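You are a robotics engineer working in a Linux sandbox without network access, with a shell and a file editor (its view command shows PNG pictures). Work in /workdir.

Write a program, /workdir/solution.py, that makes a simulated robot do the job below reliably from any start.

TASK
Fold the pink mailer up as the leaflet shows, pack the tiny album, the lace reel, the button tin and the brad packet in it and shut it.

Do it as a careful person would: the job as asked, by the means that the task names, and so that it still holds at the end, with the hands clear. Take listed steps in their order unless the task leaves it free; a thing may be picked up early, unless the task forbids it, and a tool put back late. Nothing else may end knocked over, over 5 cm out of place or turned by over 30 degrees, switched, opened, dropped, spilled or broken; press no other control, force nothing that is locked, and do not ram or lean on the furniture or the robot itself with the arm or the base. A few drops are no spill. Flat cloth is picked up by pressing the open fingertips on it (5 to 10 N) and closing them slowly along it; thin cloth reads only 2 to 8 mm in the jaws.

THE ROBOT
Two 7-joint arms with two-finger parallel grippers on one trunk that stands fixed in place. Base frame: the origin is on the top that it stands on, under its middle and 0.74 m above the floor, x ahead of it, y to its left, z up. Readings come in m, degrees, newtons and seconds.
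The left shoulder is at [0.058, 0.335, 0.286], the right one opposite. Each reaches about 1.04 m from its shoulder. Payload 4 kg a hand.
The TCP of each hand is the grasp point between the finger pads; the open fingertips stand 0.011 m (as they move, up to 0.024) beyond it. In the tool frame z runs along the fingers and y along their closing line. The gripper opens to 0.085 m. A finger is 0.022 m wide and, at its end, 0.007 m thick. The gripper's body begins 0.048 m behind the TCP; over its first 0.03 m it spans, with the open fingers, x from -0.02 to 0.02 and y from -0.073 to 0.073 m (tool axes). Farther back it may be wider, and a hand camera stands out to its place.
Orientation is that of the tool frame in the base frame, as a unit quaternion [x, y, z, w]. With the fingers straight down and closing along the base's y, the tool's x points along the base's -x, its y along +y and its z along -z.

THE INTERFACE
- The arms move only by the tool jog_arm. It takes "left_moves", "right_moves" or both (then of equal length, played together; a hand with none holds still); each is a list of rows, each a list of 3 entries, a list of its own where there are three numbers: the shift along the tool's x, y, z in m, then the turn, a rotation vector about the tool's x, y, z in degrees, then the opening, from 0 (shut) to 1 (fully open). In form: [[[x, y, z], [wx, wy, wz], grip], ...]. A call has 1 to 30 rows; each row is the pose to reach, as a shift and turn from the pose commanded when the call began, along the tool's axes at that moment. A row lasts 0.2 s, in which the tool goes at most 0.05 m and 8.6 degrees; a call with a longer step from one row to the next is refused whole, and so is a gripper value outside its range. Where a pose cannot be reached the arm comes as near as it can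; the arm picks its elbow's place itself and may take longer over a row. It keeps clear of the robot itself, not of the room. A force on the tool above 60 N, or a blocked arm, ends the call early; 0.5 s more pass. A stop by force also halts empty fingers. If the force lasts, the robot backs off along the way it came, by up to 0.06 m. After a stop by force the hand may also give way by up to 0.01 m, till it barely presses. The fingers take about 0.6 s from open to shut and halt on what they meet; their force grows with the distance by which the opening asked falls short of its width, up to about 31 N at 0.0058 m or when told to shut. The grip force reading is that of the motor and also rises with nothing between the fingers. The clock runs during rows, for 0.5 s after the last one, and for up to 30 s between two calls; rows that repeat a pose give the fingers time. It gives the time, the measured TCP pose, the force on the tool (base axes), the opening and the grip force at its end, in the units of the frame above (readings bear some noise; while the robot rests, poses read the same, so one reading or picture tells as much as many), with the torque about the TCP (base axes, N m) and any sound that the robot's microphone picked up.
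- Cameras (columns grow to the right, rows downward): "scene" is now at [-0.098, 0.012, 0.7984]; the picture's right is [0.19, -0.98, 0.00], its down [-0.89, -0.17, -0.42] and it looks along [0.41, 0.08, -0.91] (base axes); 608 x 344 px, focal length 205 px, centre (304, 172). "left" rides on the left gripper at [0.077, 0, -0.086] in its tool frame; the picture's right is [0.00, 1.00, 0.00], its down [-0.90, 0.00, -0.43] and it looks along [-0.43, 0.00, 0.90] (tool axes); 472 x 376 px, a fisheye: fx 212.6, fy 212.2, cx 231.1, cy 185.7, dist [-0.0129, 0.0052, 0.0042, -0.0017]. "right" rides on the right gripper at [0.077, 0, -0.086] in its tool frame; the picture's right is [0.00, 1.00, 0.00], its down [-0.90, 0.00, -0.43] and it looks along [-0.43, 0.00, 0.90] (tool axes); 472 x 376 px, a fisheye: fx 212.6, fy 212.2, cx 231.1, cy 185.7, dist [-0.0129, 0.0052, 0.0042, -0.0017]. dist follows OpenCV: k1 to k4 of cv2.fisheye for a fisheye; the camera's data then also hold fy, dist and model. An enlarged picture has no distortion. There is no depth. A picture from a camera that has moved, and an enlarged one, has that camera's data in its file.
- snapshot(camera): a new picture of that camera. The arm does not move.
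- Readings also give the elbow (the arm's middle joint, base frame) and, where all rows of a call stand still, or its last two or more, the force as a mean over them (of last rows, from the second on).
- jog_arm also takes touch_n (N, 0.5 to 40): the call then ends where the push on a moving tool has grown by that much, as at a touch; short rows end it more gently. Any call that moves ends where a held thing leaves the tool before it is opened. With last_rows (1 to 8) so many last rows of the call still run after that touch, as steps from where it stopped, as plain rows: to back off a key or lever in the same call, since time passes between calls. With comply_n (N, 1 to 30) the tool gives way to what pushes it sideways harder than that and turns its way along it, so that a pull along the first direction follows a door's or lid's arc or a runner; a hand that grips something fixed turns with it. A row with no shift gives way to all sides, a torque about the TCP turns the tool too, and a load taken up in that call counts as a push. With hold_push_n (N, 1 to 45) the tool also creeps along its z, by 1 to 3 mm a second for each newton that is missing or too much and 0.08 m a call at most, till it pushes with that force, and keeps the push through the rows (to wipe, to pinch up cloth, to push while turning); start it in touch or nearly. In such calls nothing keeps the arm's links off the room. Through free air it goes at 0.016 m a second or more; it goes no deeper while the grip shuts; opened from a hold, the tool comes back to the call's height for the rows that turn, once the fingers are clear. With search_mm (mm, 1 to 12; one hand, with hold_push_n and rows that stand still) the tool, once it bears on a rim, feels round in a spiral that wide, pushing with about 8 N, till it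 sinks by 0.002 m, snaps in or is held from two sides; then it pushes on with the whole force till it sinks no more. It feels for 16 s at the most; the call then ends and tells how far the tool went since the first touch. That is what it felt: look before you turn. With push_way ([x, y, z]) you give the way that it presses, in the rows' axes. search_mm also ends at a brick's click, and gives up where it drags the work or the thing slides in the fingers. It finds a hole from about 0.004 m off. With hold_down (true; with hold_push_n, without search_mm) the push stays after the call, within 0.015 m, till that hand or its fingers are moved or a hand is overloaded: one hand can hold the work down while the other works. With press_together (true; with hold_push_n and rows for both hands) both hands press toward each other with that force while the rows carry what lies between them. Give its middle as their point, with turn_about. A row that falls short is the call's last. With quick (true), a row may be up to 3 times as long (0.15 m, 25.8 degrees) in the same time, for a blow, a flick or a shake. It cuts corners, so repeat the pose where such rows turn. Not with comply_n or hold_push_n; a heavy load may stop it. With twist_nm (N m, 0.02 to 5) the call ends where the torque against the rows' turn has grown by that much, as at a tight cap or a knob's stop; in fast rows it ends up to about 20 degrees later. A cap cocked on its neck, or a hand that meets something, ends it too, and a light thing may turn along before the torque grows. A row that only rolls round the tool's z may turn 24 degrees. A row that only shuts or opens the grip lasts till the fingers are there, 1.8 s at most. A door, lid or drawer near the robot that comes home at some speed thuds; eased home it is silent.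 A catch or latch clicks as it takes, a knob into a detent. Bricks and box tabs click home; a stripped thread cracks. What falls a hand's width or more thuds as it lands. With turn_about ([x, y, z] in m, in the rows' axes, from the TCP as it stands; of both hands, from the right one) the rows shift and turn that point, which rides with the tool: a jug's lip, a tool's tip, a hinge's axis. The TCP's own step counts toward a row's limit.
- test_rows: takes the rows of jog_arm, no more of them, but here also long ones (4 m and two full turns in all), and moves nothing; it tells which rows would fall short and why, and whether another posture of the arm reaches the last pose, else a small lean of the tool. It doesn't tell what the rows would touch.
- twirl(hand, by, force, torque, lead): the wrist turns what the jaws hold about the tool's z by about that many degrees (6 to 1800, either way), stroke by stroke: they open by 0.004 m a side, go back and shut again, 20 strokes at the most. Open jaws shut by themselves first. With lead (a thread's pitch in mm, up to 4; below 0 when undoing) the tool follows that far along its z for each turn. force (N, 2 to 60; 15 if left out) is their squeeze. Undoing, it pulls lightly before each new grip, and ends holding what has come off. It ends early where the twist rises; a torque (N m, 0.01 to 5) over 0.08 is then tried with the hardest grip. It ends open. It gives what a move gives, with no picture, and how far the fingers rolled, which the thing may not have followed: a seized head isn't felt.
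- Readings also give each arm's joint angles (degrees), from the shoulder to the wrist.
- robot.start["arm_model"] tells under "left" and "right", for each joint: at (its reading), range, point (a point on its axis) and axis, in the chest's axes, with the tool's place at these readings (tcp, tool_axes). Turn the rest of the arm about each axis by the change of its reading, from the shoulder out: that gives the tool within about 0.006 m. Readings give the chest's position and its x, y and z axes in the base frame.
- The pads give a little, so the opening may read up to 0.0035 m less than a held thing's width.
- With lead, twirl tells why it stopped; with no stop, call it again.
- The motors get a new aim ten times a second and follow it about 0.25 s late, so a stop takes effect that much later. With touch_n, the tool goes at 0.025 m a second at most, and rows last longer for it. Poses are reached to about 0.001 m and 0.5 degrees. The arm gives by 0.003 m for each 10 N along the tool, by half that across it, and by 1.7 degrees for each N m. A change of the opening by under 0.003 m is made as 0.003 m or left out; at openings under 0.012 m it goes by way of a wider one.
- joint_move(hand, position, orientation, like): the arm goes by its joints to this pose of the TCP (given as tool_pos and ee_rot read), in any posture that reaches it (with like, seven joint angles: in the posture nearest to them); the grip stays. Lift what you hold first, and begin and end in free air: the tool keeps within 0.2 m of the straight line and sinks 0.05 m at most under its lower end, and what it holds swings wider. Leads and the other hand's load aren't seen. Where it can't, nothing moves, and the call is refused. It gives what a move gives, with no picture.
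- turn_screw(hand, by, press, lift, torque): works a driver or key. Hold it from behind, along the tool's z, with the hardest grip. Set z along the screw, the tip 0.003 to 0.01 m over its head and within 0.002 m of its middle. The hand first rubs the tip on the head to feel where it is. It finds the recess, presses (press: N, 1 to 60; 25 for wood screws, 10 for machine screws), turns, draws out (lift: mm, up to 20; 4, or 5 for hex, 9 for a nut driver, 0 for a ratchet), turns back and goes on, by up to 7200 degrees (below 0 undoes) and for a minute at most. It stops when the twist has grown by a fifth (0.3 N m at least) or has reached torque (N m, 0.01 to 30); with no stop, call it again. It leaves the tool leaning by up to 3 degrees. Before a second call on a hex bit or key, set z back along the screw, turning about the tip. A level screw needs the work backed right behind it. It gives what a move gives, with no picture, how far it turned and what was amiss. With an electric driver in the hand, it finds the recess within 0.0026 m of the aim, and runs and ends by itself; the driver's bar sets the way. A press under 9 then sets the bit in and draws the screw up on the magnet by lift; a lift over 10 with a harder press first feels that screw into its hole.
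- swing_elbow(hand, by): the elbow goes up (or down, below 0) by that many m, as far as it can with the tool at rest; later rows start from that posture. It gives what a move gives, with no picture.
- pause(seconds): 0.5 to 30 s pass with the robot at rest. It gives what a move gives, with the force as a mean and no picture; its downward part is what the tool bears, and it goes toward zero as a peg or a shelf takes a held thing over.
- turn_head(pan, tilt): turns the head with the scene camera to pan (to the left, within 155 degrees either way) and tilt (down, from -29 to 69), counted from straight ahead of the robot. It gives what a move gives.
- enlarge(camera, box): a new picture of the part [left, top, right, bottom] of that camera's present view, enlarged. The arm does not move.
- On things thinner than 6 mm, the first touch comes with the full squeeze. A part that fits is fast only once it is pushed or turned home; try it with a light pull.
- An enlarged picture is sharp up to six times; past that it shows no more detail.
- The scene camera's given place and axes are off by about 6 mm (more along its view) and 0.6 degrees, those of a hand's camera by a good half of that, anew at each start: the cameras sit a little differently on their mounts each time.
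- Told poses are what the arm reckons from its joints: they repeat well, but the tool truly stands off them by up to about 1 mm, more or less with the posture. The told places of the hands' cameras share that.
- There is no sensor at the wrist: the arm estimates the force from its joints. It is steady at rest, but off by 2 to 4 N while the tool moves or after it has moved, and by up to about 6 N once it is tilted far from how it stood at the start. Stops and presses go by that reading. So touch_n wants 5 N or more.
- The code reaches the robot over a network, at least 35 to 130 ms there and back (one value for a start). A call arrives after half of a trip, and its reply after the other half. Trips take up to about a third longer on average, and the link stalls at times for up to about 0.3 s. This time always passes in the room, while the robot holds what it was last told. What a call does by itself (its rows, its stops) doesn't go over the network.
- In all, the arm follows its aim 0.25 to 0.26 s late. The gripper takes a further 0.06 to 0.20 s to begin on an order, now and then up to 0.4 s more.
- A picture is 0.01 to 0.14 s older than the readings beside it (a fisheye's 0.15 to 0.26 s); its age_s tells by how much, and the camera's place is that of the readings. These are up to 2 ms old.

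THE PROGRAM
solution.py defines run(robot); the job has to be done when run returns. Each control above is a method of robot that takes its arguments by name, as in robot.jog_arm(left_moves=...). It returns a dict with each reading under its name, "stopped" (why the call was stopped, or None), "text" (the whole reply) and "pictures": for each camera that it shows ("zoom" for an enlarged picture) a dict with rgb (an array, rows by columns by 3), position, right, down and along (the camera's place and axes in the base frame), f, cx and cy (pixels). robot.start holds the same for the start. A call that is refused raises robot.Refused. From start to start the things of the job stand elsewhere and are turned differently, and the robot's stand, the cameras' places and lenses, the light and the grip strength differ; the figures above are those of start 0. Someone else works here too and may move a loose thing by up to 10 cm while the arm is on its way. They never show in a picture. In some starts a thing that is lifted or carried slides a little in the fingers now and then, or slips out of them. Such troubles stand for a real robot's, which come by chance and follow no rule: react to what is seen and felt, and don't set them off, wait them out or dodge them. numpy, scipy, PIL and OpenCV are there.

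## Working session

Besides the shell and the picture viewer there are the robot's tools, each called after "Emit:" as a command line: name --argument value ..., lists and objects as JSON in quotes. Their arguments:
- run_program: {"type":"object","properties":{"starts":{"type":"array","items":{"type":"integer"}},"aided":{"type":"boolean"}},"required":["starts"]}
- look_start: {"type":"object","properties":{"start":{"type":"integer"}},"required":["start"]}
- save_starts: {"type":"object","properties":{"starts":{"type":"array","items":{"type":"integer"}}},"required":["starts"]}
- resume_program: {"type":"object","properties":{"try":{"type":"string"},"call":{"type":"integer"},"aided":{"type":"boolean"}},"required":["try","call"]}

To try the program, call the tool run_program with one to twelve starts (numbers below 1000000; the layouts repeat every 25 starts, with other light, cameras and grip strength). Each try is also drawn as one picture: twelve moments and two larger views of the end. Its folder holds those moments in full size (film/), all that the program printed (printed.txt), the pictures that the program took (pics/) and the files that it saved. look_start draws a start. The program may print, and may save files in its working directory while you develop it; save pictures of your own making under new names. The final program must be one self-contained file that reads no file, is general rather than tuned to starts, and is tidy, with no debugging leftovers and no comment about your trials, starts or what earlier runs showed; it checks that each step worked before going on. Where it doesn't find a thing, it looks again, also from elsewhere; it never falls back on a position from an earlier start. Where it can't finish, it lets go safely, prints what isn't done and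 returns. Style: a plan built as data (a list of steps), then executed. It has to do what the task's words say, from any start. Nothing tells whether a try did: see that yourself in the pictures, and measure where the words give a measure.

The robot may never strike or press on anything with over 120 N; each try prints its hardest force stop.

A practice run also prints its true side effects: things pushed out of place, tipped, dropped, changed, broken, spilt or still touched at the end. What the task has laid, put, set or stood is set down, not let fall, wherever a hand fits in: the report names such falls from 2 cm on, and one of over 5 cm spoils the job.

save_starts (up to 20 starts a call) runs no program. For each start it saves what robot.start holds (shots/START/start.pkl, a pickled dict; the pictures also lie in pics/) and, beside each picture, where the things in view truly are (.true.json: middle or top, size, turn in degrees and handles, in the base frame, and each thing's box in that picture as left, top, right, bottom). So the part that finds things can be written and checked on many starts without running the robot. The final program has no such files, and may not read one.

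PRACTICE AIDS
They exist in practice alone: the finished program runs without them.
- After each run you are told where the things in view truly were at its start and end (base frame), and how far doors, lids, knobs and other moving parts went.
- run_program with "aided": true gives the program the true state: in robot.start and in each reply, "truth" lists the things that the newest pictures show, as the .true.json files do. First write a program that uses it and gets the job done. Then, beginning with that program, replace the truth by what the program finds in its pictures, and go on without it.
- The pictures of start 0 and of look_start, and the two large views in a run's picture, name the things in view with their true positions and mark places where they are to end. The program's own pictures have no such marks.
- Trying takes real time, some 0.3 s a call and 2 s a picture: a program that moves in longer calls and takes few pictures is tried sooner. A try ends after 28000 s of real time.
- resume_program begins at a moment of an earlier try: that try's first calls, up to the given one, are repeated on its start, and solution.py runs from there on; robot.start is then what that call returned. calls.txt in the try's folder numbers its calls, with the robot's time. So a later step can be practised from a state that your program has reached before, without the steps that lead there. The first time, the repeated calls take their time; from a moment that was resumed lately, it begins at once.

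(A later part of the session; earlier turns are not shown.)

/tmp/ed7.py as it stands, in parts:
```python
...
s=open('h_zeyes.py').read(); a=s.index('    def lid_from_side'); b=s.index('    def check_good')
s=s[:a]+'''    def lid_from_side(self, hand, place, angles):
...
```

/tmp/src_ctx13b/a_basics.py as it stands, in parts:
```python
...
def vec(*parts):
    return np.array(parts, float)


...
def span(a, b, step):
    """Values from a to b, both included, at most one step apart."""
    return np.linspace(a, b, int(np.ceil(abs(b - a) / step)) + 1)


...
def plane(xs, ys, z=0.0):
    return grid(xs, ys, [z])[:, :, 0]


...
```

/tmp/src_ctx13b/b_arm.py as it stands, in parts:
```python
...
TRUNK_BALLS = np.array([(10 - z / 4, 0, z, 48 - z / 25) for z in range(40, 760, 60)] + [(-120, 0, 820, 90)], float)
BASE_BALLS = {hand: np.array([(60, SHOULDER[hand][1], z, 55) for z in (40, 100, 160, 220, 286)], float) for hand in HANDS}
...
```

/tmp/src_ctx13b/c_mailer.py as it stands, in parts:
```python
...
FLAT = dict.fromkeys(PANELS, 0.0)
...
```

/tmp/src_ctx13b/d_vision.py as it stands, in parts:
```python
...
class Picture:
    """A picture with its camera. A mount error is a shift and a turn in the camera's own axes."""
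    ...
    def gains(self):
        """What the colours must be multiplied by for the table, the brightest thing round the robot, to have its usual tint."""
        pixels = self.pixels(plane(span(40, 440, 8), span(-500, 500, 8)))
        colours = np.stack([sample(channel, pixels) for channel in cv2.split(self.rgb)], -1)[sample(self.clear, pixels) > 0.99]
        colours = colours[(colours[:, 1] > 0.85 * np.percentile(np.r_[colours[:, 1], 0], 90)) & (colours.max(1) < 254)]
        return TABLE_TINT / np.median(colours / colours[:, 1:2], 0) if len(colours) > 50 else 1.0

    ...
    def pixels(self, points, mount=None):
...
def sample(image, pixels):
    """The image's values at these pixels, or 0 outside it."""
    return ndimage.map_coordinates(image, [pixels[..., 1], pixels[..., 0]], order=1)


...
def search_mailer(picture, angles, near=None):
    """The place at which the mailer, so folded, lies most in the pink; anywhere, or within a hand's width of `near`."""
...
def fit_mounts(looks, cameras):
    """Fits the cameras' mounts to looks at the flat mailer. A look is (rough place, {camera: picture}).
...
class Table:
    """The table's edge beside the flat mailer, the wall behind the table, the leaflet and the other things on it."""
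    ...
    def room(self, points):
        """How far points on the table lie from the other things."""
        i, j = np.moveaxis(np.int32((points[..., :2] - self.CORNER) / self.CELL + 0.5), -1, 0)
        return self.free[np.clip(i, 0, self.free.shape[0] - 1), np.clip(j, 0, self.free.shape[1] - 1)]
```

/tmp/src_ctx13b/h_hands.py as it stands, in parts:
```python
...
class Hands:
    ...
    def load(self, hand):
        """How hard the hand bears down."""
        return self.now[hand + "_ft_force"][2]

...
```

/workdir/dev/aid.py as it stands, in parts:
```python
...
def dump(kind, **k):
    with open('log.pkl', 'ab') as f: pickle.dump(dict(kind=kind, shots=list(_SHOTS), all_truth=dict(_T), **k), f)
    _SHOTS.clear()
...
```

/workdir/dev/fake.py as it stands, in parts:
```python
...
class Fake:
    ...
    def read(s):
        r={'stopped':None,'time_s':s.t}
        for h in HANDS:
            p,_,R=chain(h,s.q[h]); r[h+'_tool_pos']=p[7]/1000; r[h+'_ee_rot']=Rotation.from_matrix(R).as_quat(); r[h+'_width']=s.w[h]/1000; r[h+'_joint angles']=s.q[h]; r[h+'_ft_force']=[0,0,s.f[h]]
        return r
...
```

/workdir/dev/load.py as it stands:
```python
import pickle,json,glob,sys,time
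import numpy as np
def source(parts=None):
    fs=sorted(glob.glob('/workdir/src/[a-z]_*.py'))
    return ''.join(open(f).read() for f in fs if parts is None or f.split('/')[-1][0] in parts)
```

Emit:
run_program --starts '[305,306,311,318,323,344]'

```text
start 305: the program ran to its end; ended at 985 s after 419 calls; force stops 0; side effects: none; picture: runs/119_start305/film.png
truly, at the start (base frame, m): pink mailer middle [0.25, -0.165, 0.002], turned 53.0 degrees; tiny album middle [0.228, 0.233, 0.014], turned 103.0 degrees; pink mailer inside top [0.247, -0.163, 0.003], turned 53.0 degrees; lace reel middle [0.214, 0.317, 0.014], turned 100.0 degrees; button tin middle [0.327, 0.25, 0.014], turned 92.0 degrees; brad packet middle [0.313, 0.331, 0.013], turned 96.0 degrees; pink mailer right front ear middle [0.409, -0.117, 0.002], turned to -0.0 degrees (shut 90.0, open 0.0); pink mailer right inner wall middle [0.378, 0.004, 0.002], turned to 0.0 degrees (shut 90.0, open 0.0); pink mailer right wall top middle [0.356, -0.024, 0.002], turned to 0.0 degrees (shut 90.0, open 0.0); pink mailer right outer wall middle [0.335, -0.053, 0.002], turned to 0.0 degrees (shut 90.0, open 0.0); pink mailer front wall middle [0.329, -0.225, 0.002], turned to 0.0 degrees (shut 90.0, open 0.0); pink mailer right back ear middle [0.253, 0.001, 0.002], turned to 0.0 degrees (shut 90.0, open 0.0); wooden goods platter middle [0.271, 0.281, 0.005], turned 100.0 degrees; pink mailer back wall middle [0.171, -0.106, 0.002], turned to -0.0 degrees (shut 90.0, open 0.0); pink mailer right lid wing middle [0.165, 0.051, 0.002], turned to 0.0 degrees (shut 90.0, open 0.0); pink mailer left front ear middle [0.246, -0.332, 0.002], turned to -0.0 degrees (shut 90.0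, open 0.0)
truly, at the end (base frame, m): pink mailer middle [0.371, -0.264, 0.002], turned -130.0 degrees; pink mailer right wall top middle [0.304, -0.345, 0.066], turned to 92.5 degrees (shut 90.0, open 0.0); pink mailer lid middle [0.371, -0.264, 0.064], turned to 90.9 degrees (shut 90.0, open 0.0); pink mailer back wall middle [0.422, -0.306, 0.034], turned to 91.1 degrees (shut 90.0, open 0.0); pink mailer right lid wing middle [0.31, -0.337, 0.04], turned to 95.0 degrees (shut 90.0, open 0.0); pink mailer right inner wall middle [0.306, -0.342, 0.034], turned to 86.9 degrees (shut 90.0, open 0.0); pink mailer right outer wall middle [0.302, -0.347, 0.034], turned to 89.6 degrees (shut 90.0, open 0.0); pink mailer left wall top middle [0.438, -0.183, 0.067], turned to 90.7 degrees (shut 90.0, open 0.0); pink mailer left lid wing middle [0.432, -0.19, 0.04], turned to 92.7 degrees (shut 90.0, open 0.0); pink mailer tuck flap middle [0.322, -0.223, 0.033], turned to 88.7 degrees (shut 90.0, open 0.0); pink mailer front wall middle [0.319, -0.221, 0.034], turned to 89.2 degrees (shut 90.0, open 0.0); pink mailer left inner wall middle [0.436, -0.186, 0.034], turned to 88.7 degrees (shut 90.0, open 0.0); pink mailer left outer wall middle [0.44, -0.18, 0.034], turned to 89.6 degrees (shut 90.0, open 0.0); wooden goods platter middle [0.28, 0.283, 0.005], turned 98.0 degrees
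truly, parts that move: pink mailer right front ear turns from 90 (shut) to 0 (open) degrees: -0 at the start, -77.2 to 151.9 on the way, 89.6 at the end; pink mailer right inner wall turns from 90 (shut) to 0 (open) degrees: 0 at the start, 0 to 127.1 on the way, 86.9 at the end; pink mailer right wall top turns from 90 (shut) to 0 (open) degrees: 0 at the start, -0.6 to 94.7 on the way, 92.5 at the end; pink mailer right outer wall turns from 90 (shut) to 0 (open) degrees: 0 at the start, -0.1 to 90.5 on the way, 89.6 at the end; pink mailer front wall turns from 90 (shut) to 0 (open) degrees: 0 at the start, 0 to 160.9 on the way, 89.2 at the end; pink mailer right back ear turns from 90 (shut) to 0 (open) degrees: 0 at the start, -27.9 to 150 on the way, 89.6 at the end; pink mailer back wall turns from 90 (shut) to 0 (open) degrees: -0 at the start, -0.2 to 148 on the way, 91.1 at the end; pink mailer right lid wing turns from 90 (shut) to 0 (open) degrees: 0 at the start, -22.4 to 165.6 on the way, 95 at the end
The mailer is folded, packed and shut.

start 306: the program ran to its end; ended at 1093 s after 433 calls; force stops 1, the hardest at 60 N; side effects: none; picture: runs/119_start306/film.png
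truly, at the start (base frame, m): pink mailer middle [0.204, -0.138, 0.002], turned 143.0 degrees; tiny album middle [0.313, 0.279, 0.014], turned 166.0 degrees; pink mailer inside top [0.201, -0.141, 0.003], turned 143.0 degrees; lace reel middle [0.232, 0.304, 0.014], turned 163.0 degrees; button tin middle [0.342, 0.375, 0.014], turned 155.0 degrees; brad packet middle [0.264, 0.399, 0.013], turned 159.0 degrees; wooden goods platter middle [0.289, 0.338, 0.005], turned 163.0 degrees; pink mailer front wall middle [0.264, -0.059, 0.002], turned to 0.0 degrees (shut 90.0, open 0.0); pink mailer left front ear middle [0.37, -0.142, 0.002], turned to -0.0 degrees (shut 90.0, open 0.0); pink mailer right front ear middle [0.156, 0.022, 0.002], turned to -0.0 degrees (shut 90.0, open 0.0); pink mailer left outer wall middle [0.316, -0.224, 0.002], turned to 0.0 degrees (shut 90.0, open 0.0); pink mailer right outer wall middle [0.092, -0.052, 0.002], turned to 0.0 degrees (shut 90.0, open 0.0); pink mailer left wall top middle [0.344, -0.245, 0.002], turned to 0.0 degrees (shut 90.0, open 0.0)
truly, at the end (base frame, m): pink mailer middle [0.369, 0.1, 0.002], turned -81.0 degrees; tiny album middle [0.401, 0.075, 0.013], turned 9.0 degrees; pink mailer inside top [0.373, 0.101, 0.003], turned -81.0 degrees; button tin middle [0.349, 0.061, 0.013], turned -27.0 degrees; brad packet middle [0.393, 0.148, 0.012], turned 99.0 degrees; pink mailer left wall top middle [0.353, 0.204, 0.066], turned to 92.1 degrees (shut 90.0, open 0.0); wooden goods platter middle [0.29, 0.339, 0.005], turned 165.0 degrees; pink mailer left outer wall middle [0.352, 0.207, 0.034], turned to 89.6 degrees (shut 90.0, open 0.0); pink mailer left lid wing middle [0.354, 0.194, 0.04], turned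 to 93.1 degrees (shut 90.0, open 0.0); pink mailer left inner wall middle [0.354, 0.2, 0.034], turned to 87.3 degrees (shut 90.0, open 0.0)
truly, parts that move: pink mailer front wall turns from 90 (shut) to 0 (open) degrees: 0 at the start, 0 to 160.2 on the way, 89.3 at the end; pink mailer left front ear turns from 90 (shut) to 0 (open) degrees: -0 at the start, -75 to 153.3 on the way, 89.6 at the end; pink mailer right front ear turns from 90 (shut) to 0 (open) degrees: -0 at the start, -75 to 151.7 on the way, 89.6 at the end; pink mailer left outer wall turns from 90 (shut) to 0 (open) degrees: 0 at the start, -0.1 to 90.4 on the way, 89.6 at the end; pink mailer right outer wall turns from 90 (shut) to 0 (open) degrees: 0 at the start, -0.1 to 90.4 on the way, 89.6 at the end; pink mailer left wall top turns from 90 (shut) to 0 (open) degrees: 0 at the start, -0.2 to 94.4 on the way, 92.1 at the end; pink mailer left inner wall turns from 90 (shut) to 0 (open) degrees: 0 at the start, 0 to 124.3 on the way, 87.3 at the end; pink mailer left back ear turns from 90 (shut) to 0 (open) degrees: 0 at the start, -37.2 to 149.8 on the way, 89.6 at the end
hook the front wall up: stopped in row 26 (right hand): the force on the tool passed its limit at 60 N (the readings are from after the stop); the commanded pose is now the measured one
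The mailer is folded, packed and shut.

start 311: the program ran to its end; ended at 1036 s after 439 calls; force stops 2, the hardest at 62 N; side effects: none; picture: runs/119_start311/film.png
truly, at the start (base frame, m): pink mailer middle [0.169, -0.081, 0.002], turned 37.0 degrees; tiny album middle [0.451, 0.37, 0.014], turned -101.0 degrees; pink mailer inside top [0.167, -0.078, 0.003], turned 37.0 degrees; lace reel middle [0.431, 0.287, 0.014], turned -104.0 degrees; button tin middle [0.354, 0.393, 0.014], turned -112.0 degrees; brad packet middle [0.334, 0.314, 0.013], turned -108.0 degrees; pink mailer right inner wall middle [0.339, 0.046, 0.002], turned to 0.0 degrees (shut 90.0, open 0.0); pink mailer right wall top middle [0.311, 0.025, 0.002], turned to 0.0 degrees (shut 90.0, open 0.0); pink mailer right front ear middle [0.336, -0.079, 0.002], turned to -0.0 degrees (shut 90.0, open 0.0); pink mailer right outer wall middle [0.282, 0.003, 0.002], turned to 0.0 degrees (shut 90.0, open 0.0); pink mailer right back ear middle [0.218, 0.078, 0.002], turned to 0.0 degrees (shut 90.0, open 0.0); pink mailer front wall middle [0.228, -0.16, 0.002], turned to 0.0 degrees (shut 90.0, open 0.0); pink mailer back wall middle [0.11, -0.002, 0.002], turned to -0.0 degrees (shut 90.0, open 0.0); pink mailer right lid wing middle [0.148, 0.15, 0.002], turned to 0.0 degrees (shut 90.0, open 0.0); wooden goods platter middle [0.393, 0.343, 0.005], turned -104.0 degrees; album binding leaflet middle [0.489, 0.996, 0.233], turned 45.0 degrees
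truly, at the end (base frame, m): pink mailer middle [0.45, 0.089, 0.002], turned -97.0 degrees; tiny album middle [0.476, 0.057, 0.013], turned 172.0 degrees; lace reel middle [0.432, 0.128, 0.013], turned -172.0 degrees; button tin middle [0.422, 0.056, 0.013], turned 47.0 degrees; brad packet middle [0.487, 0.128, 0.012], turned 83.0 degrees; wooden goods platter middle [0.387, 0.344, 0.005], turned -104.0 degrees; pink mailer left wall top middle [0.463, 0.193, 0.066], turned to 91.8 degrees (shut 90.0, open 0.0); pink mailer left outer wall middle [0.463, 0.197, 0.034], turned to 89.6 degrees (shut 90.0, open 0.0); pink mailer left lid wing middle [0.461, 0.184, 0.04], turned to 93.0 degrees (shut 90.0, open 0.0); pink mailer left inner wall middle [0.462, 0.19, 0.034], turned to 87.6 degrees (shut 90.0, open 0.0)
truly, parts that move: pink mailer right inner wall turns from 90 (shut) to 0 (open) degrees: 0 at the start, 0 to 126.3 on the way, 86.8 at the end; pink mailer right wall top turns from 90 (shut) to 0 (open) degrees: 0 at the start, -1.4 to 94.5 on the way, 92.6 at the end; pink mailer right front ear turns from 90 (shut) to 0 (open) degrees: -0 at the start, -75.6 to 152.2 on the way, 89.6 at the end; pink mailer right outer wall turns from 90 (shut) to 0 (open) degrees: 0 at the start, -0.1 to 90.5 on the way, 89.6 at the end; pink mailer right back ear turns from 90 (shut) to 0 (open) degrees: 0 at the start, -30.9 to 150.8 on the way, 89.6 at the end; pink mailer front wall turns from 90 (shut) to 0 (open) degrees: 0 at the start, 0 to 160.4 on the way, 89.2 at the end; pink mailer back wall turns from 90 (shut) to 0 (open) degrees: -0 at the start, -0.1 to 148.7 on the way, 91.1 at the end; pink mailer right lid wing turns from 90 (shut) to 0 (open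) degrees: 0 at the start, -21.4 to 161.6 on the way, 93.2 at the end
The mailer is folded, packed and shut.

start 318: the program ran to its end; ended at 992 s after 417 calls; force stops 0; side effects: none; picture: runs/119_start318/film.png
truly, at the start (base frame, m): pink mailer middle [0.254, -0.181, 0.002], turned -27.0 degrees; tiny album middle [0.576, -0.092, 0.014], turned 21.0 degrees; pink mailer inside top [0.256, -0.177, 0.003], turned -27.0 degrees; lace reel middle [0.657, -0.065, 0.014], turned 18.0 degrees; button tin middle [0.607, -0.187, 0.014], turned 10.0 degrees; brad packet middle [0.685, -0.161, 0.013], turned 14.0 degrees; pink mailer right inner wall middle [0.443, -0.278, 0.002], turned to 0.0 degrees (shut 90.0, open 0.0); pink mailer right wall top middle [0.412, -0.262, 0.002], turned to 0.0 degrees (shut 90.0, open 0.0); pink mailer tuck flap middle [0.387, 0.077, 0.002], turned to -0.0 degrees (shut 90.0, open 0.0); pink mailer right outer wall middle [0.38, -0.246, 0.002], turned to 0.0 degrees (shut 90.0, open 0.0); pink mailer right lid wing middle [0.453, -0.061, 0.002], turned to 0.0 degrees (shut 90.0, open 0.0); mailer leaflet middle [0.388, 0.271, 0.133], turned -14.0 degrees; pink mailer right front ear middle [0.33, -0.33, 0.002], turned to -0.0 degrees (shut 90.0, open 0.0); pink mailer lid middle [0.344, -0.006, 0.002], turned to 0.0 degrees (shut 90.0, open 0.0); pink mailer right back ear middle [0.419, -0.156, 0.002], turned to 0.0 degrees (shut 90.0, open 0.0); wooden goods platter middle [0.63, -0.127, 0.005], turned 18.0 degrees
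truly, at the end (base frame, m): mailer leaflet middle [0.388, 0.271, 0.133], turned -14.0 degrees; pink mailer right wall top middle [0.459, -0.327, 0.066], turned to 92.3 degrees (shut 90.0, open 0.0); pink mailer right lid wing middle [0.459, -0.318, 0.04], turned to 93.5 degrees (shut 90.0, open 0.0); pink mailer right outer wall middle [0.459, -0.331, 0.034], turned to 89.6 degrees (shut 90.0, open 0.0); pink mailer right inner wall middle [0.459, -0.324, 0.034], turned to 87.1 degrees (shut 90.0, open 0.0); pink mailer lid middle [0.458, -0.222, 0.064], turned to 90.9 degrees (shut 90.0, open 0.0); pink mailer front wall middle [0.391, -0.223, 0.034], turned to 89.3 degrees (shut 90.0, open 0.0); pink mailer tuck flap middle [0.394, -0.223, 0.033], turned to 88.7 degrees (shut 90.0, open 0.0); pink mailer back wall middle [0.524, -0.222, 0.034], turned to 91.1 degrees (shut 90.0, open 0.0); pink mailer left wall top middle [0.457, -0.117, 0.066], turned to 91.4 degrees (shut 90.0, open 0.0)
truly, parts that move: pink mailer right inner wall turns from 90 (shut) to 0 (open) degrees: 0 at the start, 0 to 127 on the way, 87.1 at the end; pink mailer right wall top turns from 90 (shut) to 0 (open) degrees: 0 at the start, -0.1 to 94.4 on the way, 92.3 at the end; pink mailer tuck flap turns from 90 (shut) to 0 (open) degrees: -0 at the start, -0.2 to 122.5 on the way, 88.7 at the end; pink mailer right outer wall turns from 90 (shut) to 0 (open) degrees: 0 at the start, -0.2 to 90.5 on the way, 89.6 at the end; pink mailer right lid wing turns from 90 (shut) to 0 (open) degrees: 0 at the start, -19.6 to 163.6 on the way, 93.5 at the end; pink mailer right front ear turns from 90 (shut) to 0 (open) degrees: -0 at the start, -78.4 to 153.4 on the way, 89.6 at the end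; pink mailer lid turns from 90 (shut) to 0 (open) degrees: 0 at the start, -4.8 to 90.9 on the way, 90.9 at the end; pink mailer right back ear turns from 90 (shut) to 0 (open) degrees: 0 at the start, -46.3 to 149.4 on the way, 89.6 at the end
The mailer is folded, packed and shut.

start 323: the program ran to its end; ended at 991 s after 443 calls; force stops 0; side effects: none; picture: runs/119_start323/film.png
truly, at the start (base frame, m): pink mailer middle [0.193, -0.168, 0.002], turned -22.0 degrees; tiny album middle [0.565, -0.146, 0.014], turned 148.0 degrees; pink mailer inside top [0.194, -0.165, 0.003], turned -22.0 degrees; lace reel middle [0.495, -0.097, 0.014], turned 145.0 degrees; button tin middle [0.622, -0.064, 0.014], turned 137.0 degrees; brad packet middle [0.555, -0.017, 0.013], turned 141.0 degrees; pink mailer right inner wall middle [0.39, -0.246, 0.002], turned to 0.0 degrees (shut 90.0, open 0.0); pink mailer right wall top middle [0.357, -0.233, 0.002], turned to 0.1 degrees (shut 90.0, open 0.0); pink mailer right outer wall middle [0.324, -0.22, 0.002], turned to 0.1 degrees (shut 90.0, open 0.0); pink mailer right front ear middle [0.282, -0.309, 0.002], turned to 0.0 degrees (shut 90.0, open 0.0); pink mailer right back ear middle [0.354, -0.127, 0.002], turned to 0.0 degrees (shut 90.0, open 0.0); wooden goods platter middle [0.56, -0.082, 0.005], turned 145.0 degrees; pink mailer right lid wing middle [0.378, -0.029, 0.002], turned to 0.2 degrees (shut 90.0, open 0.0); pink mailer front wall middle [0.156, -0.26, 0.002], turned to 0.0 degrees (shut 90.0, open 0.0); mailer leaflet middle [0.225, -0.04, 0.136], turned -100.0 degrees; pink mailer tuck flap middle [0.299, 0.102, 0.002], turned to 0.0 degrees (shut 90.0,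 open 0.0)
truly, at the end (base frame, m): pink mailer middle [0.297, -0.284, 0.002], turned -120.0 degrees; tiny album middle [0.553, -0.095, 0.014], turned 134.0 degrees; pink mailer inside top [0.3, -0.286, 0.003], turned -120.0 degrees; lace reel middle [0.497, -0.031, 0.014], turned 132.0 degrees; button tin middle [0.628, -0.03, 0.014], turned 123.0 degrees; brad packet middle [0.598, 0.003, 0.013], turned 147.0 degrees; pink mailer tuck flap middle [0.37, -0.326, 0.224], turned to -1.0 degrees (shut 90.0, open 0.0); pink mailer lid middle [0.361, -0.321, 0.131], turned to -5.6 degrees (shut 90.0, open 0.0); pink mailer right lid wing middle [0.3, -0.426, 0.133], turned to 0.9 degrees (shut 90.0, open 0.0); pink mailer left lid wing middle [0.422, -0.216, 0.132], turned to 0.1 degrees (shut 90.0, open 0.0); mailer leaflet middle [0.655, 0.218, 0.133], turned 140.0 degrees; pink mailer right wall top middle [0.244, -0.375, 0.066], turned to 93.2 degrees (shut 90.0, open 0.0); pink mailer back wall middle [0.355, -0.317, 0.034], turned to 89.4 degrees (shut 90.0, open 0.0); pink mailer right inner wall middle [0.246, -0.372, 0.034], turned to 86.2 degrees (shut 90.0, open 0.0); pink mailer right outer wall middle [0.243, -0.378, 0.034], turned to 89.6 degrees (shut 90.0, open 0.0); pink mailer left wall top middle [0.35, -0.193, 0.066], turned to 92.5 degrees (shut 90.0, open 0.0)
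truly, parts that move: pink mailer right inner wall turns from 90 (shut) to 0 (open) degrees: 0 at the start, 0 to 126.5 on the way, 86.2 at the end; pink mailer right wall top turns from 90 (shut) to 0 (open) degrees: 0.1 at the start, 0 to 94.4 on the way, 93.2 at the end; pink mailer right outer wall turns from 90 (shut) to 0 (open) degrees: 0.1 at the start, -0.1 to 90.4 on the way, 89.6 at the end; pink mailer right front ear turns from 90 (shut) to 0 (open) degrees: 0 at the start, -78.6 to 152.9 on the way, 89.6 at the end; pink mailer right back ear turns from 90 (shut) to 0 (open) degrees: 0 at the start, -43.3 to 148.3 on the way, 89.6 at the end; pink mailer right lid wing turns from 90 (shut) to 0 (open) degrees: 0.2 at the start, 0.2 to 1.3 on the way, 0.9 at the end; pink mailer front wall turns from 90 (shut) to 0 (open) degrees: 0 at the start, 0 to 161.3 on the way, 90.2 at the end; pink mailer tuck flap turns from 90 (shut) to 0 (open) degrees: 0 at the start, -1.4 to 0 on the way, -1 at the end
pack the lace reel: the lace reel is not in the fingers
pack the lace reel: the lace reel has been moved
pack the lace reel: the lace reel is not in the fingers
pack the lace reel: the lace reel has been moved
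pack the lace reel: the lace reel has been moved
Stopped: could not pack the lace reel.
Stopped: the mailer lies where the leaflet stood.
Not done: pack the tiny album; pack the lace reel; pack the button tin; pack the brad packet; bend the tuck; fold the left wing in; fold the right wing in; shut the lid; put the leaflet back

start 344: the program ran to its end; ended at 1044 s after 452 calls; force stops 0; side effects: none; picture: runs/119_start344/film.png
truly, at the start (base frame, m): pink mailer middle [0.214, -0.178, 0.002], turned 79.0 degrees; tiny album middle [0.369, 0.149, 0.014], turned -178.0 degrees; pink mailer inside top [0.21, -0.177, 0.003], turned 79.0 degrees; lace reel middle [0.284, 0.149, 0.014], turned 179.0 degrees; button tin middle [0.37, 0.249, 0.014], turned 171.0 degrees; brad packet middle [0.288, 0.249, 0.013], turned 175.0 degrees; pink mailer right front ear middle [0.336, -0.065, 0.002], turned to -0.0 degrees (shut 90.0, open 0.0); pink mailer front wall middle [0.311, -0.197, 0.002], turned to 0.0 degrees (shut 90.0, open 0.0); pink mailer right outer wall middle [0.241, -0.04, 0.002], turned to 0.0 degrees (shut 90.0, open 0.0); pink mailer right wall top middle [0.248, -0.005, 0.002], turned to 0.0 degrees (shut 90.0, open 0.0); wooden goods platter middle [0.33, 0.199, 0.005], turned 179.0 degrees; pink mailer right inner wall middle [0.255, 0.03, 0.002], turned to 0.0 degrees (shut 90.0, open 0.0); pink mailer left front ear middle [0.284, -0.329, 0.002], turned to -0.0 degrees (shut 90.0, open 0.0); pink mailer right back ear middle [0.144, -0.027, 0.002], turned to 0.0 degrees (shut 90.0, open 0.0); pink mailer back wall middle [0.117, -0.159, 0.002], turned to -0.0 degrees (shut 90.0, open 0.0); pink mailer left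 outer wall middle [0.187, -0.317, 0.002], turned to 0.0 degrees (shut 90.0, open 0.0)
truly, at the end (base frame, m): pink mailer right wall top middle [0.319, -0.315, 0.066], turned to 91.6 degrees (shut 90.0, open 0.0); pink mailer right lid wing middle [0.324, -0.306, 0.04], turned to 95.2 degrees (shut 90.0, open 0.0); pink mailer lid middle [0.372, -0.224, 0.064], turned to 90.9 degrees (shut 90.0, open 0.0); pink mailer right outer wall middle [0.317, -0.318, 0.034], turned to 89.6 degrees (shut 90.0, open 0.0); pink mailer right inner wall middle [0.321, -0.312, 0.034], turned to 87.8 degrees (shut 90.0, open 0.0); pink mailer back wall middle [0.429, -0.257, 0.034], turned to 91.1 degrees (shut 90.0, open 0.0); pink mailer left wall top middle [0.425, -0.133, 0.067], turned to 89.0 degrees (shut 90.0, open 0.0); pink mailer tuck flap middle [0.317, -0.192, 0.033], turned to 88.7 degrees (shut 90.0, open 0.0); pink mailer front wall middle [0.314, -0.19, 0.034], turned to 89.2 degrees (shut 90.0, open 0.0); pink mailer left lid wing middle [0.42, -0.141, 0.04], turned to 92.8 degrees (shut 90.0, open 0.0)
truly, parts that move: pink mailer right front ear turns from 90 (shut) to 0 (open) degrees: -0 at the start, -77.3 to 155.9 on the way, 89.6 at the end; pink mailer front wall turns from 90 (shut) to 0 (open) degrees: 0 at the start, 0 to 160.9 on the way, 89.2 at the end; pink mailer right outer wall turns from 90 (shut) to 0 (open) degrees: 0 at the start, -0.1 to 90.4 on the way, 89.6 at the end; pink mailer right wall top turns from 90 (shut) to 0 (open) degrees: 0 at the start, -0.3 to 94.4 on the way, 91.6 at the end; pink mailer right inner wall turns from 90 (shut) to 0 (open) degrees: 0 at the start, 0 to 125.7 on the way, 87.8 at the end; pink mailer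 left front ear turns from 90 (shut) to 0 (open) degrees: -0 at the start, -77.3 to 152.3 on the way, 89.6 at the end; pink mailer right back ear turns from 90 (shut) to 0 (open) degrees: 0 at the start, -24.1 to 147.5 on the way, 89.6 at the end; pink mailer back wall turns from 90 (shut) to 0 (open) degrees: -0 at the start, -0.5 to 146.2 on the way, 91.1 at the end
The mailer is folded, packed and shut.
```

```bash
cd /workdir; ls runs/119_start323/pics/*.png | tail -75 | xargs -n1 basename | sed 's/.png//' | tr '\n' ' '; echo; tail -150 runs/119_start323/calls.txt | awk '{printf "%s:%s ", $1, substr($4,1,3)}'
```

```text
124_scene 125_zoom 131_zoom 140_zoom 141_zoom 142_zoom 148_zoom 157_zoom 160_zoom 164_zoom 178_zoom 185_zoom 188_zoom 196_zoom 202_zoom 208_zoom 212_zoom 215_zoom 221_zoom 227_zoom 231_zoom 235_zoom 238_zoom 247_zoom 254_zoom 258_zoom 263_zoom 267_zoom 279_zoom 283_zoom 286_zoom 295_zoom 300_zoom 303_zoom 309_zoom 316_zoom 321_zoom 324_zoom 335_zoom 339_zoom 343_zoom 347_zoom 350_zoom 369_zoom 374_zoom 378_zoom 385_zoom 388_zoom 395_zoom 416_zoom 424_zoom 428_zoom 429_zoom 433_zoom 434_scene 435_zoom 436_zoom 437_zoom 438_scene 439_zoom 444_left 452_zoom 453_zoom 456_left 457_zoom 460_zoom 461_zoom 465_left 474_zoom 475_zoom 478_left 481_zoom 482_zoom 486_left 489_zoom 
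294:joi 295:enl 296:jog 297:joi 298:jog 299:enl 300:jog 301:jog 302:jog 303:enl 304:joi 305:joi 306:jog 307:enl 308:jog 309:jog 310:enl 311:joi 312:joi 313:jog 314:jog 315:jog 316:jog 317:jog 318:jog 319:jog 320:jog 321:jog 322:jog 323:jog 324:jog 325:joi 326:joi 327:enl 328:jog 329:joi 330:joi 331:jog 332:enl 333:jog 334:jog 335:jog 336:enl 337:joi 338:joi 339:joi 340:joi 341:jog 342:enl 343:jog 344:jog 345:enl 346:joi 347:jog 348:jog 349:jog 350:jog 351:jog 352:enl 353:joi 354:joi 355:joi 356:joi 357:jog 358:jog 359:jog 360:jog 361:jog 362:jog 363:jog 364:jog 365:jog 366:jog 367:jog 368:jog 369:joi 370:joi 371:joi 372:enl 373:jog 374:joi 375:joi 376:joi 377:joi 378:jog 379:enl 380:jog 381:jog 382:jog 383:enl 384:enl 385:joi 386:joi 387:joi 388:enl 389:sna 390:enl 391:enl 392:enl 393:sna 394:enl 395:joi 396:joi 397:joi 398:jog 399:sna 400:jog 401:jog 402:jog 403:jog 404:jog 405:joi 406:joi 407:enl 408:enl 409:joi 410:joi 411:sna 412:enl 413:joi 414:joi 415:enl 416:enl 417:joi 418:joi 419:sna 420:jog 421:jog 422:jog 423:jog 424:jog 425:joi 426:joi 427:joi 428:enl 429:enl 430:joi 431:joi 432:sna 433:joi 434:joi 435:enl 436:enl 437:joi 438:joi 439:sna 440:joi 441:joi 442:enl 443:joi 
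```

View /workdir/runs/119_start323/film.png

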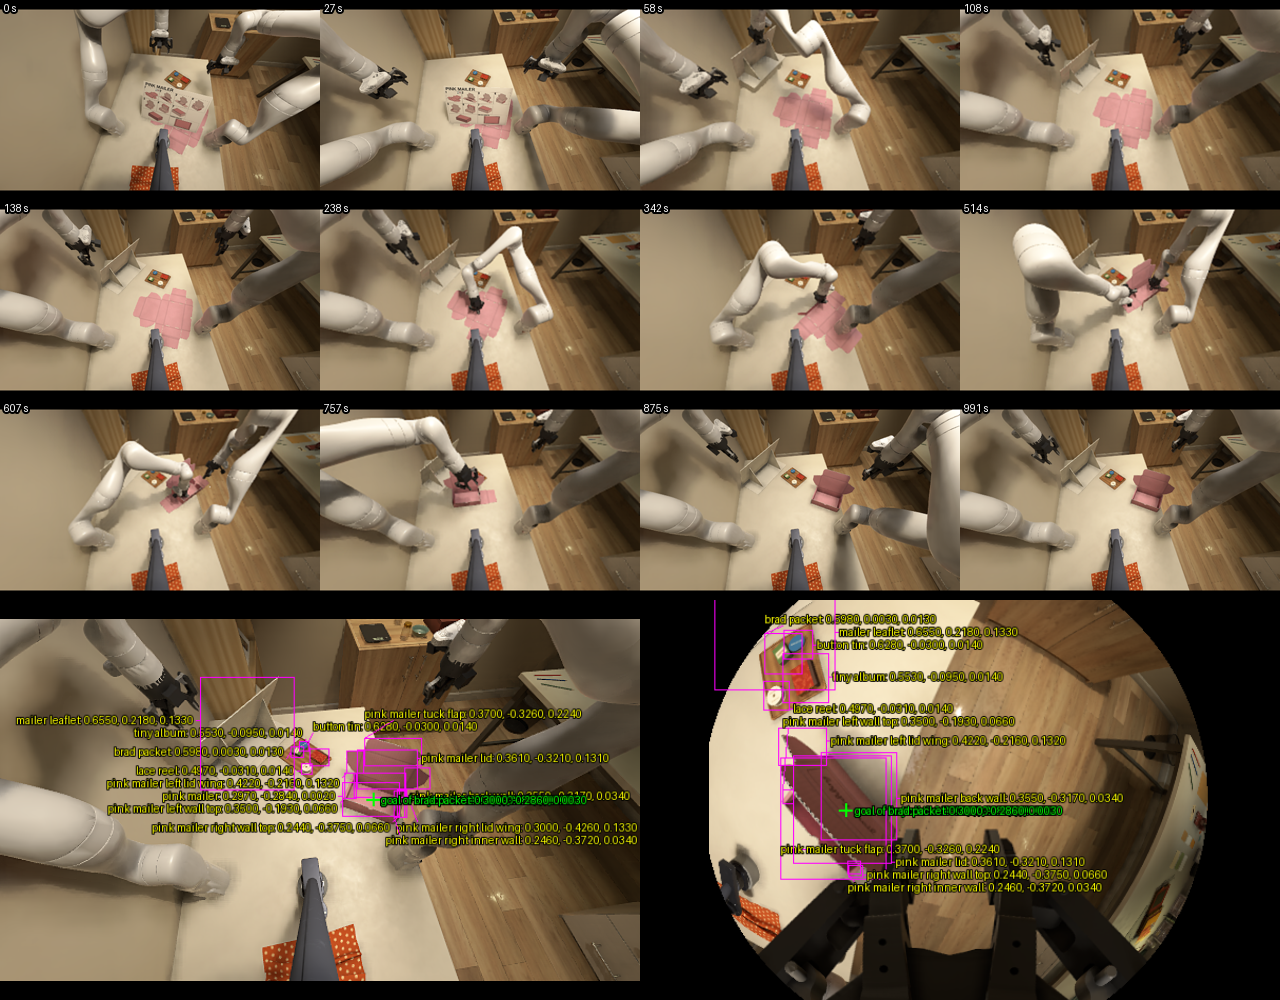

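```bash
cd /workdir; python3 - <<'E'
from PIL import Image, ImageDraw
ns='429_zoom 433_zoom 435_zoom 436_zoom 437_zoom 439_zoom 444_left 452_zoom 456_left 457_zoom 460_zoom 465_left'.split()
S=Image.new('RGB',(4*400,3*260))
for i,n in enumerate(ns):
    m=Image.open(f'runs/119_start323/pics/{n}.png').convert('RGB')
    if 'left' in n: m=m.crop((100,90,360,290)).resize((338,260))
    else: m=m.resize((400,226))
    ImageDraw.Draw(m).text((3,3),n,fill=(0,255,255)); S.paste(m,((i%4)*400,(i//4)*260))
S.save('pics/s.png')
ns='247 254 258 263 267 279 283 286 295 309 316 321 324 335 339 343 347 369 374 378'.split()
S=Image.new('RGB',(5*320,4*181))
for i,n in enumerate(ns):
    m=Image.open(f'runs/119_start323/pics/{n}_zoom.png').convert('RGB').resize((320,181))
    ImageDraw.Draw(m).text((3,3),n,fill=(0,255,255)); S.paste(m,((i%5)*320,(i//5)*181))
S.save('pics/s2.png')
E
```

```text
(no output)
```

View /workdir/pics/s.png

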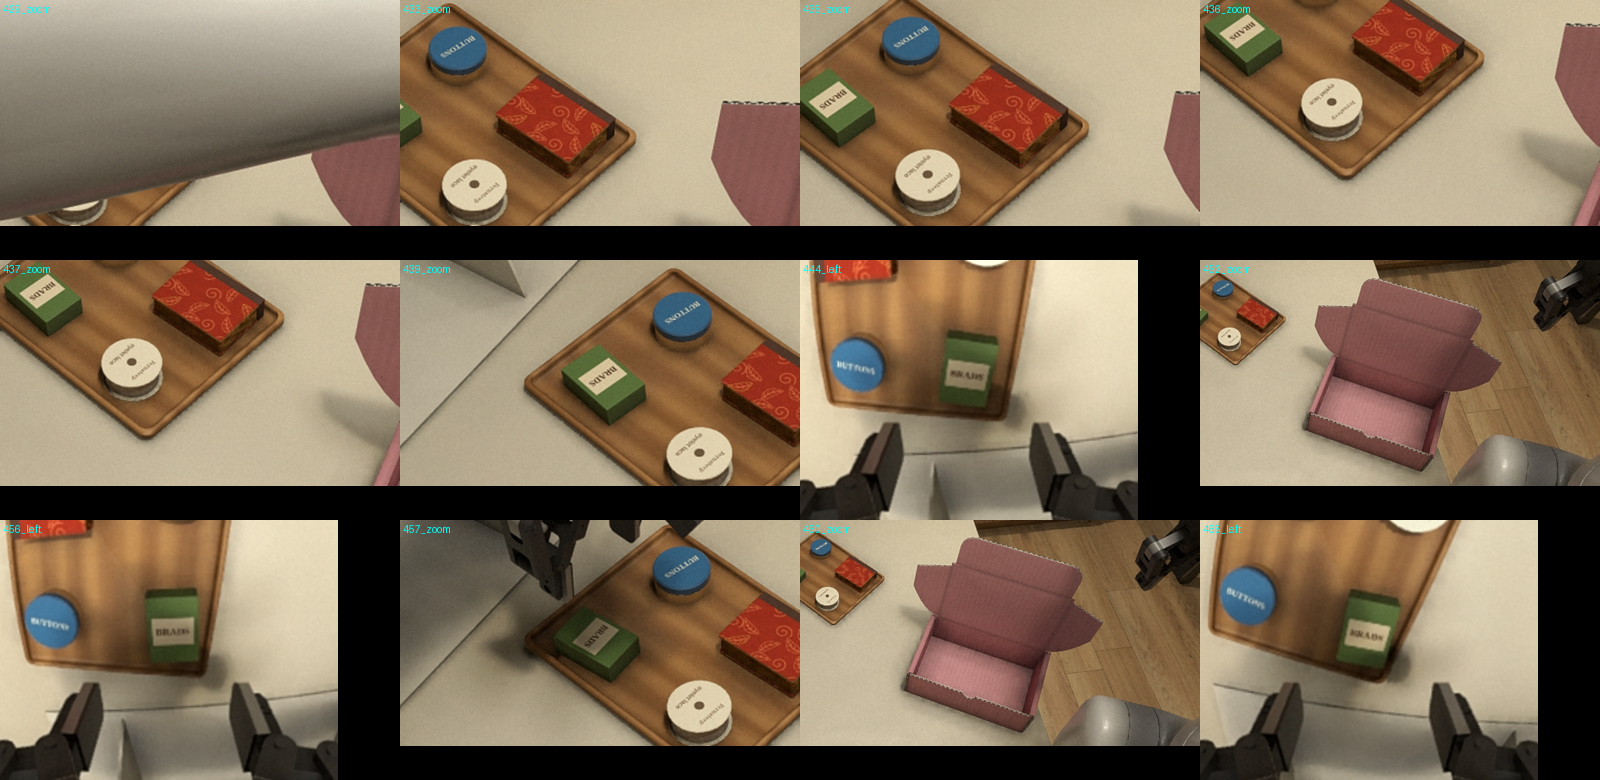

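View /workdir/pics/s2.png

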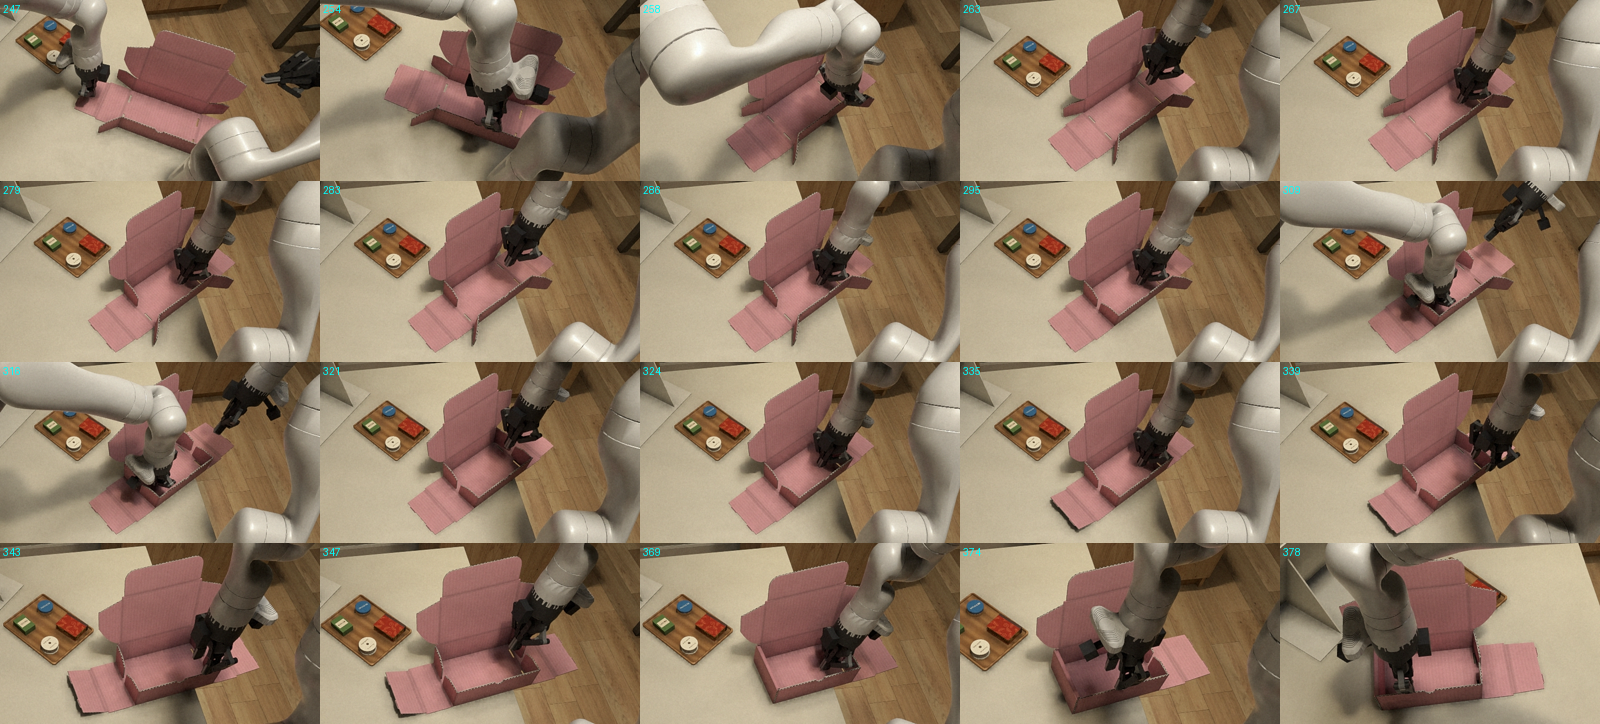

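```bash
cd /workdir; ls runs/119_start323/pics/*.png | head -75 | xargs -n1 basename | sed 's/.png//' | tr '\n' ' '; sed -n 20,60p dev/fake.py | cut -c1-260
```

```text
000_left 000_right 000_scene 005_scene 006_zoom 007_zoom 008_zoom 009_zoom 010_zoom 011_zoom 012_zoom 013_zoom 014_zoom 015_zoom 016_zoom 021_scene 022_zoom 023_zoom 024_zoom 025_zoom 026_zoom 027_zoom 028_zoom 029_zoom 030_zoom 031_zoom 032_zoom 035_scene 036_zoom 037_zoom 038_zoom 039_zoom 040_zoom 041_zoom 042_zoom 043_zoom 044_zoom 045_zoom 046_zoom 049_scene 050_zoom 051_zoom 052_zoom 053_zoom 054_zoom 055_zoom 056_zoom 057_zoom 058_zoom 059_zoom 060_zoom 061_scene 062_scene 084_scene 085_zoom 086_zoom 087_scene 091_zoom 092_left 095_zoom 096_left 099_zoom 100_left 106_zoom 107_right 109_zoom 110_right 113_zoom 114_right 116_zoom 117_scene 118_scene 119_zoom 120_scene 121_zoom         p,_,R=chain(h,s.q[h]); rows=[Pose(p[7]+R@np.array(a)*1000,R@Rotation.from_rotvec(np.radians(b)).as_matrix(),g) for a,b,g in m]
        tr=follow(h,s.q[h][None],rows+rows[-1:])[0]; s.check(h,tr,'jog'); s.q[h]=tr[-1]; s.w[h]=max(m[-1][2]*85,s.want); s.t+=.2*len(m)+.6; s.f[h]=k.get('hold_push_n',0)
        return s.read()
    def joint_move(s,hand,position,orientation,like):
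        q=follow(hand,np.array([like]),[Pose(np.array(position)*1000,Rotation.from_quat(orientation).as_matrix(),0)]*2)[0,-1]
        s.check(hand,s.q[hand]+(q-s.q[hand])*np.linspace(0,1,30)[:,None],'fly'); s.t+=1+abs(q-s.q[hand]).max()/50; s.q[hand]=q; s.n+=1; return s.read()
    def pause(s,seconds): s.t+=seconds; return s.read()
    def turn_head(s,**k): return s.read()
def dry(n):
    global JOB
    S=None
    if not n.isdigit(): S=pickle.load(open(glob.glob(f'/workdir/runs/{n}*/state_109.pkl')[0],'rb')); n=23
    st=pickle.load(open(f'/workdir/shots/{n}/start.pkl','rb')); T={}
    for c in ('left','right','scene'): T.update({t['name']:t for t in json.load(open(f'/workdir/shots/{n}/pics/000_{c}.true.json'))['things']})
    pl=lambda t: vec(t['centre'][0]*1000,t['centre'][1]*1000,t['yaw'])
    rob=Fake(st); JOB=job=Job(rob); e=job.eyes; P0=pl(T['pink mailer'])
    pic=e.picture(st['pictures']['scene'],'scene'); g=search_mailer(pic,FLAT,P0)
    pic.mount=fit_mounts([(g,{'scene':pic})],['scene'])[0]['scene']
    from scipy.optimize import least_squares
    pts=outline_cloud(FLAT); g=fit_mounts([(g,{'scene':pic})],['scene'])[1]; want=pic.pixels(carry(g,pts))
    pic.mount=least_squares(lambda m:(pic.pixels(carry(P0,pts),m)-want).ravel(),pic.mount).x; e.overview=pic
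    e.snap=lambda c:pic; e.find_blank=lambda:P0; e.overview=pic; e.zoom=lambda *a:pic
    globals()['search_mailer_']=search_mailer
    def cal(place,view_from):
        globals()['search_mailer']=lambda *a:P0; globals()['fit_mounts_']=fit_mounts; globals()['fit_mounts']=lambda *a:(e.mounts,P0)
        r=Eyes.calibrate(e,place,view_from); globals()['search_mailer']=search_mailer_; globals()['fit_mounts']=fit_mounts_; return r
    e.calibrate=cal
    e.track=lambda place,angles,step=None,anywhere=False:(place,{**angles,**(step.leaves if step else {})})
    e.find_good=lambda k,known,table,mailer,camera,lifted: known.get(k) or Spot(pl(T[k])+UP*(90 if k=='tiny album' else 0),4)
    e.check_good=lambda k,spot,*a: spot; e.lid_from_side=lambda h,p,a:a['lid']
    if S:
        P0=S['place']; table=Table.__new__(Table); vars(table).update(S['table']); table.bumps=job.hands.bumps
        def mt(place): job.table=table; job.planner=Planner(table,e.overview.eye,job.goods,job.leaflet_home)
        job.map_table=mt; job.leaflet_home=vec(225,-35,-99.6)
        e.find_good=lambda k,known,table,mailer,camera,lifted: known.get(k) or Spot(**S['goods'][k])
    _slide=job.slide
    def sl(c):
        _slide(c); a,b=c.way.poses[1],c.way.poses[-2]; yaw=job.place[2]+heading(b.R[:,1])-heading(a.R[:,1])
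        job.place=(b.p-carry(UP*yaw,uncarry(job.place,a.p)))*vec(1,1,0)+UP*yaw; log.append(f'SLIDE {c.hand}{c.room:.0f} {job.place.round()}')
    job.slide=sl
    global LOG; LOG=log=[]
```

```bash
cd /workdir; cat > dev/t323.py <<'E'
exec(open('/workdir/dev/load.py').read()); exec(source())
from PIL import Image, ImageDraw
import os
D='/workdir/runs/119_start323/pics/'
def data(n):
    d=json.load(open(D+n+'.json')); d['rgb']=np.array(Image.open(D+n+'.png').convert('RGB')); return d
NB=np.concatenate([TRUNK_BALLS[:7], *BASE_BALLS.values()]); Z=np.zeros(6)
g={c:Picture(data(n),Z,NB).gains() for c,n in (('scene','005_scene'),('left','092_left'),('right','107_right'))}
P=lambda n,c,m=Z: Picture(data(n),m,NB,g[c])
if not os.path.exists('/tmp/m323.pkl'):
    looks=[]; rough=vec(193,-168,-22)
    for z,h in (('091','092_left'),('095','096_left'),('099','100_left'),('106','107_right'),('109','110_right'),('113','114_right'),('116',None)):
        pics={'scene':P(z+'_zoom','scene')}
        if h: pics[h[4:]]=P(h,h[4:])
        looks.append((search_mailer(pics['scene'],FLAT,rough),pics))
    pickle.dump(fit_mounts(looks,['scene','left','right']),open('/tmp/m323.pkl','wb'))
mounts,place=pickle.load(open('/tmp/m323.pkl','rb'))
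S=lambda n: P(n,'scene',mounts['scene'])
table=Table(S('117_scene'),place,[],vec(655,218,140))
E
cat > /tmp/t2.py <<'E'
exec(open('/workdir/dev/t323.py').read())
print(place)
def ortho(pic,z=0):
    cells=plane(span(750,250,1),span(200,-400,1),z); px=pic.pixels(cells)
    im=np.stack([sample(pic.rgb[...,k],px) for k in range(3)],-1).clip(0,255).astype(np.uint8)
    r=table.room(cells); im[abs(r)<6]=im[abs(r)<6]//2+np.uint8((0,127,127)); return im
ns=['117_scene','247_zoom','343_zoom','374_zoom','378_zoom','434_scene']
W=Image.new('RGB',(3*500,2*417))
for i,n in enumerate(ns):
    m=Image.fromarray(ortho(S(n))).resize((500,417)); ImageDraw.Draw(m).text((3,3),n,fill=(0,255,255)); W.paste(m,((i%3)*500,(i//3)*417))
W.save('pics/s.png')
E
python3 /tmp/t2.py
```

```text
[ 192.31322495 -168.38974504  -21.72575367]
```

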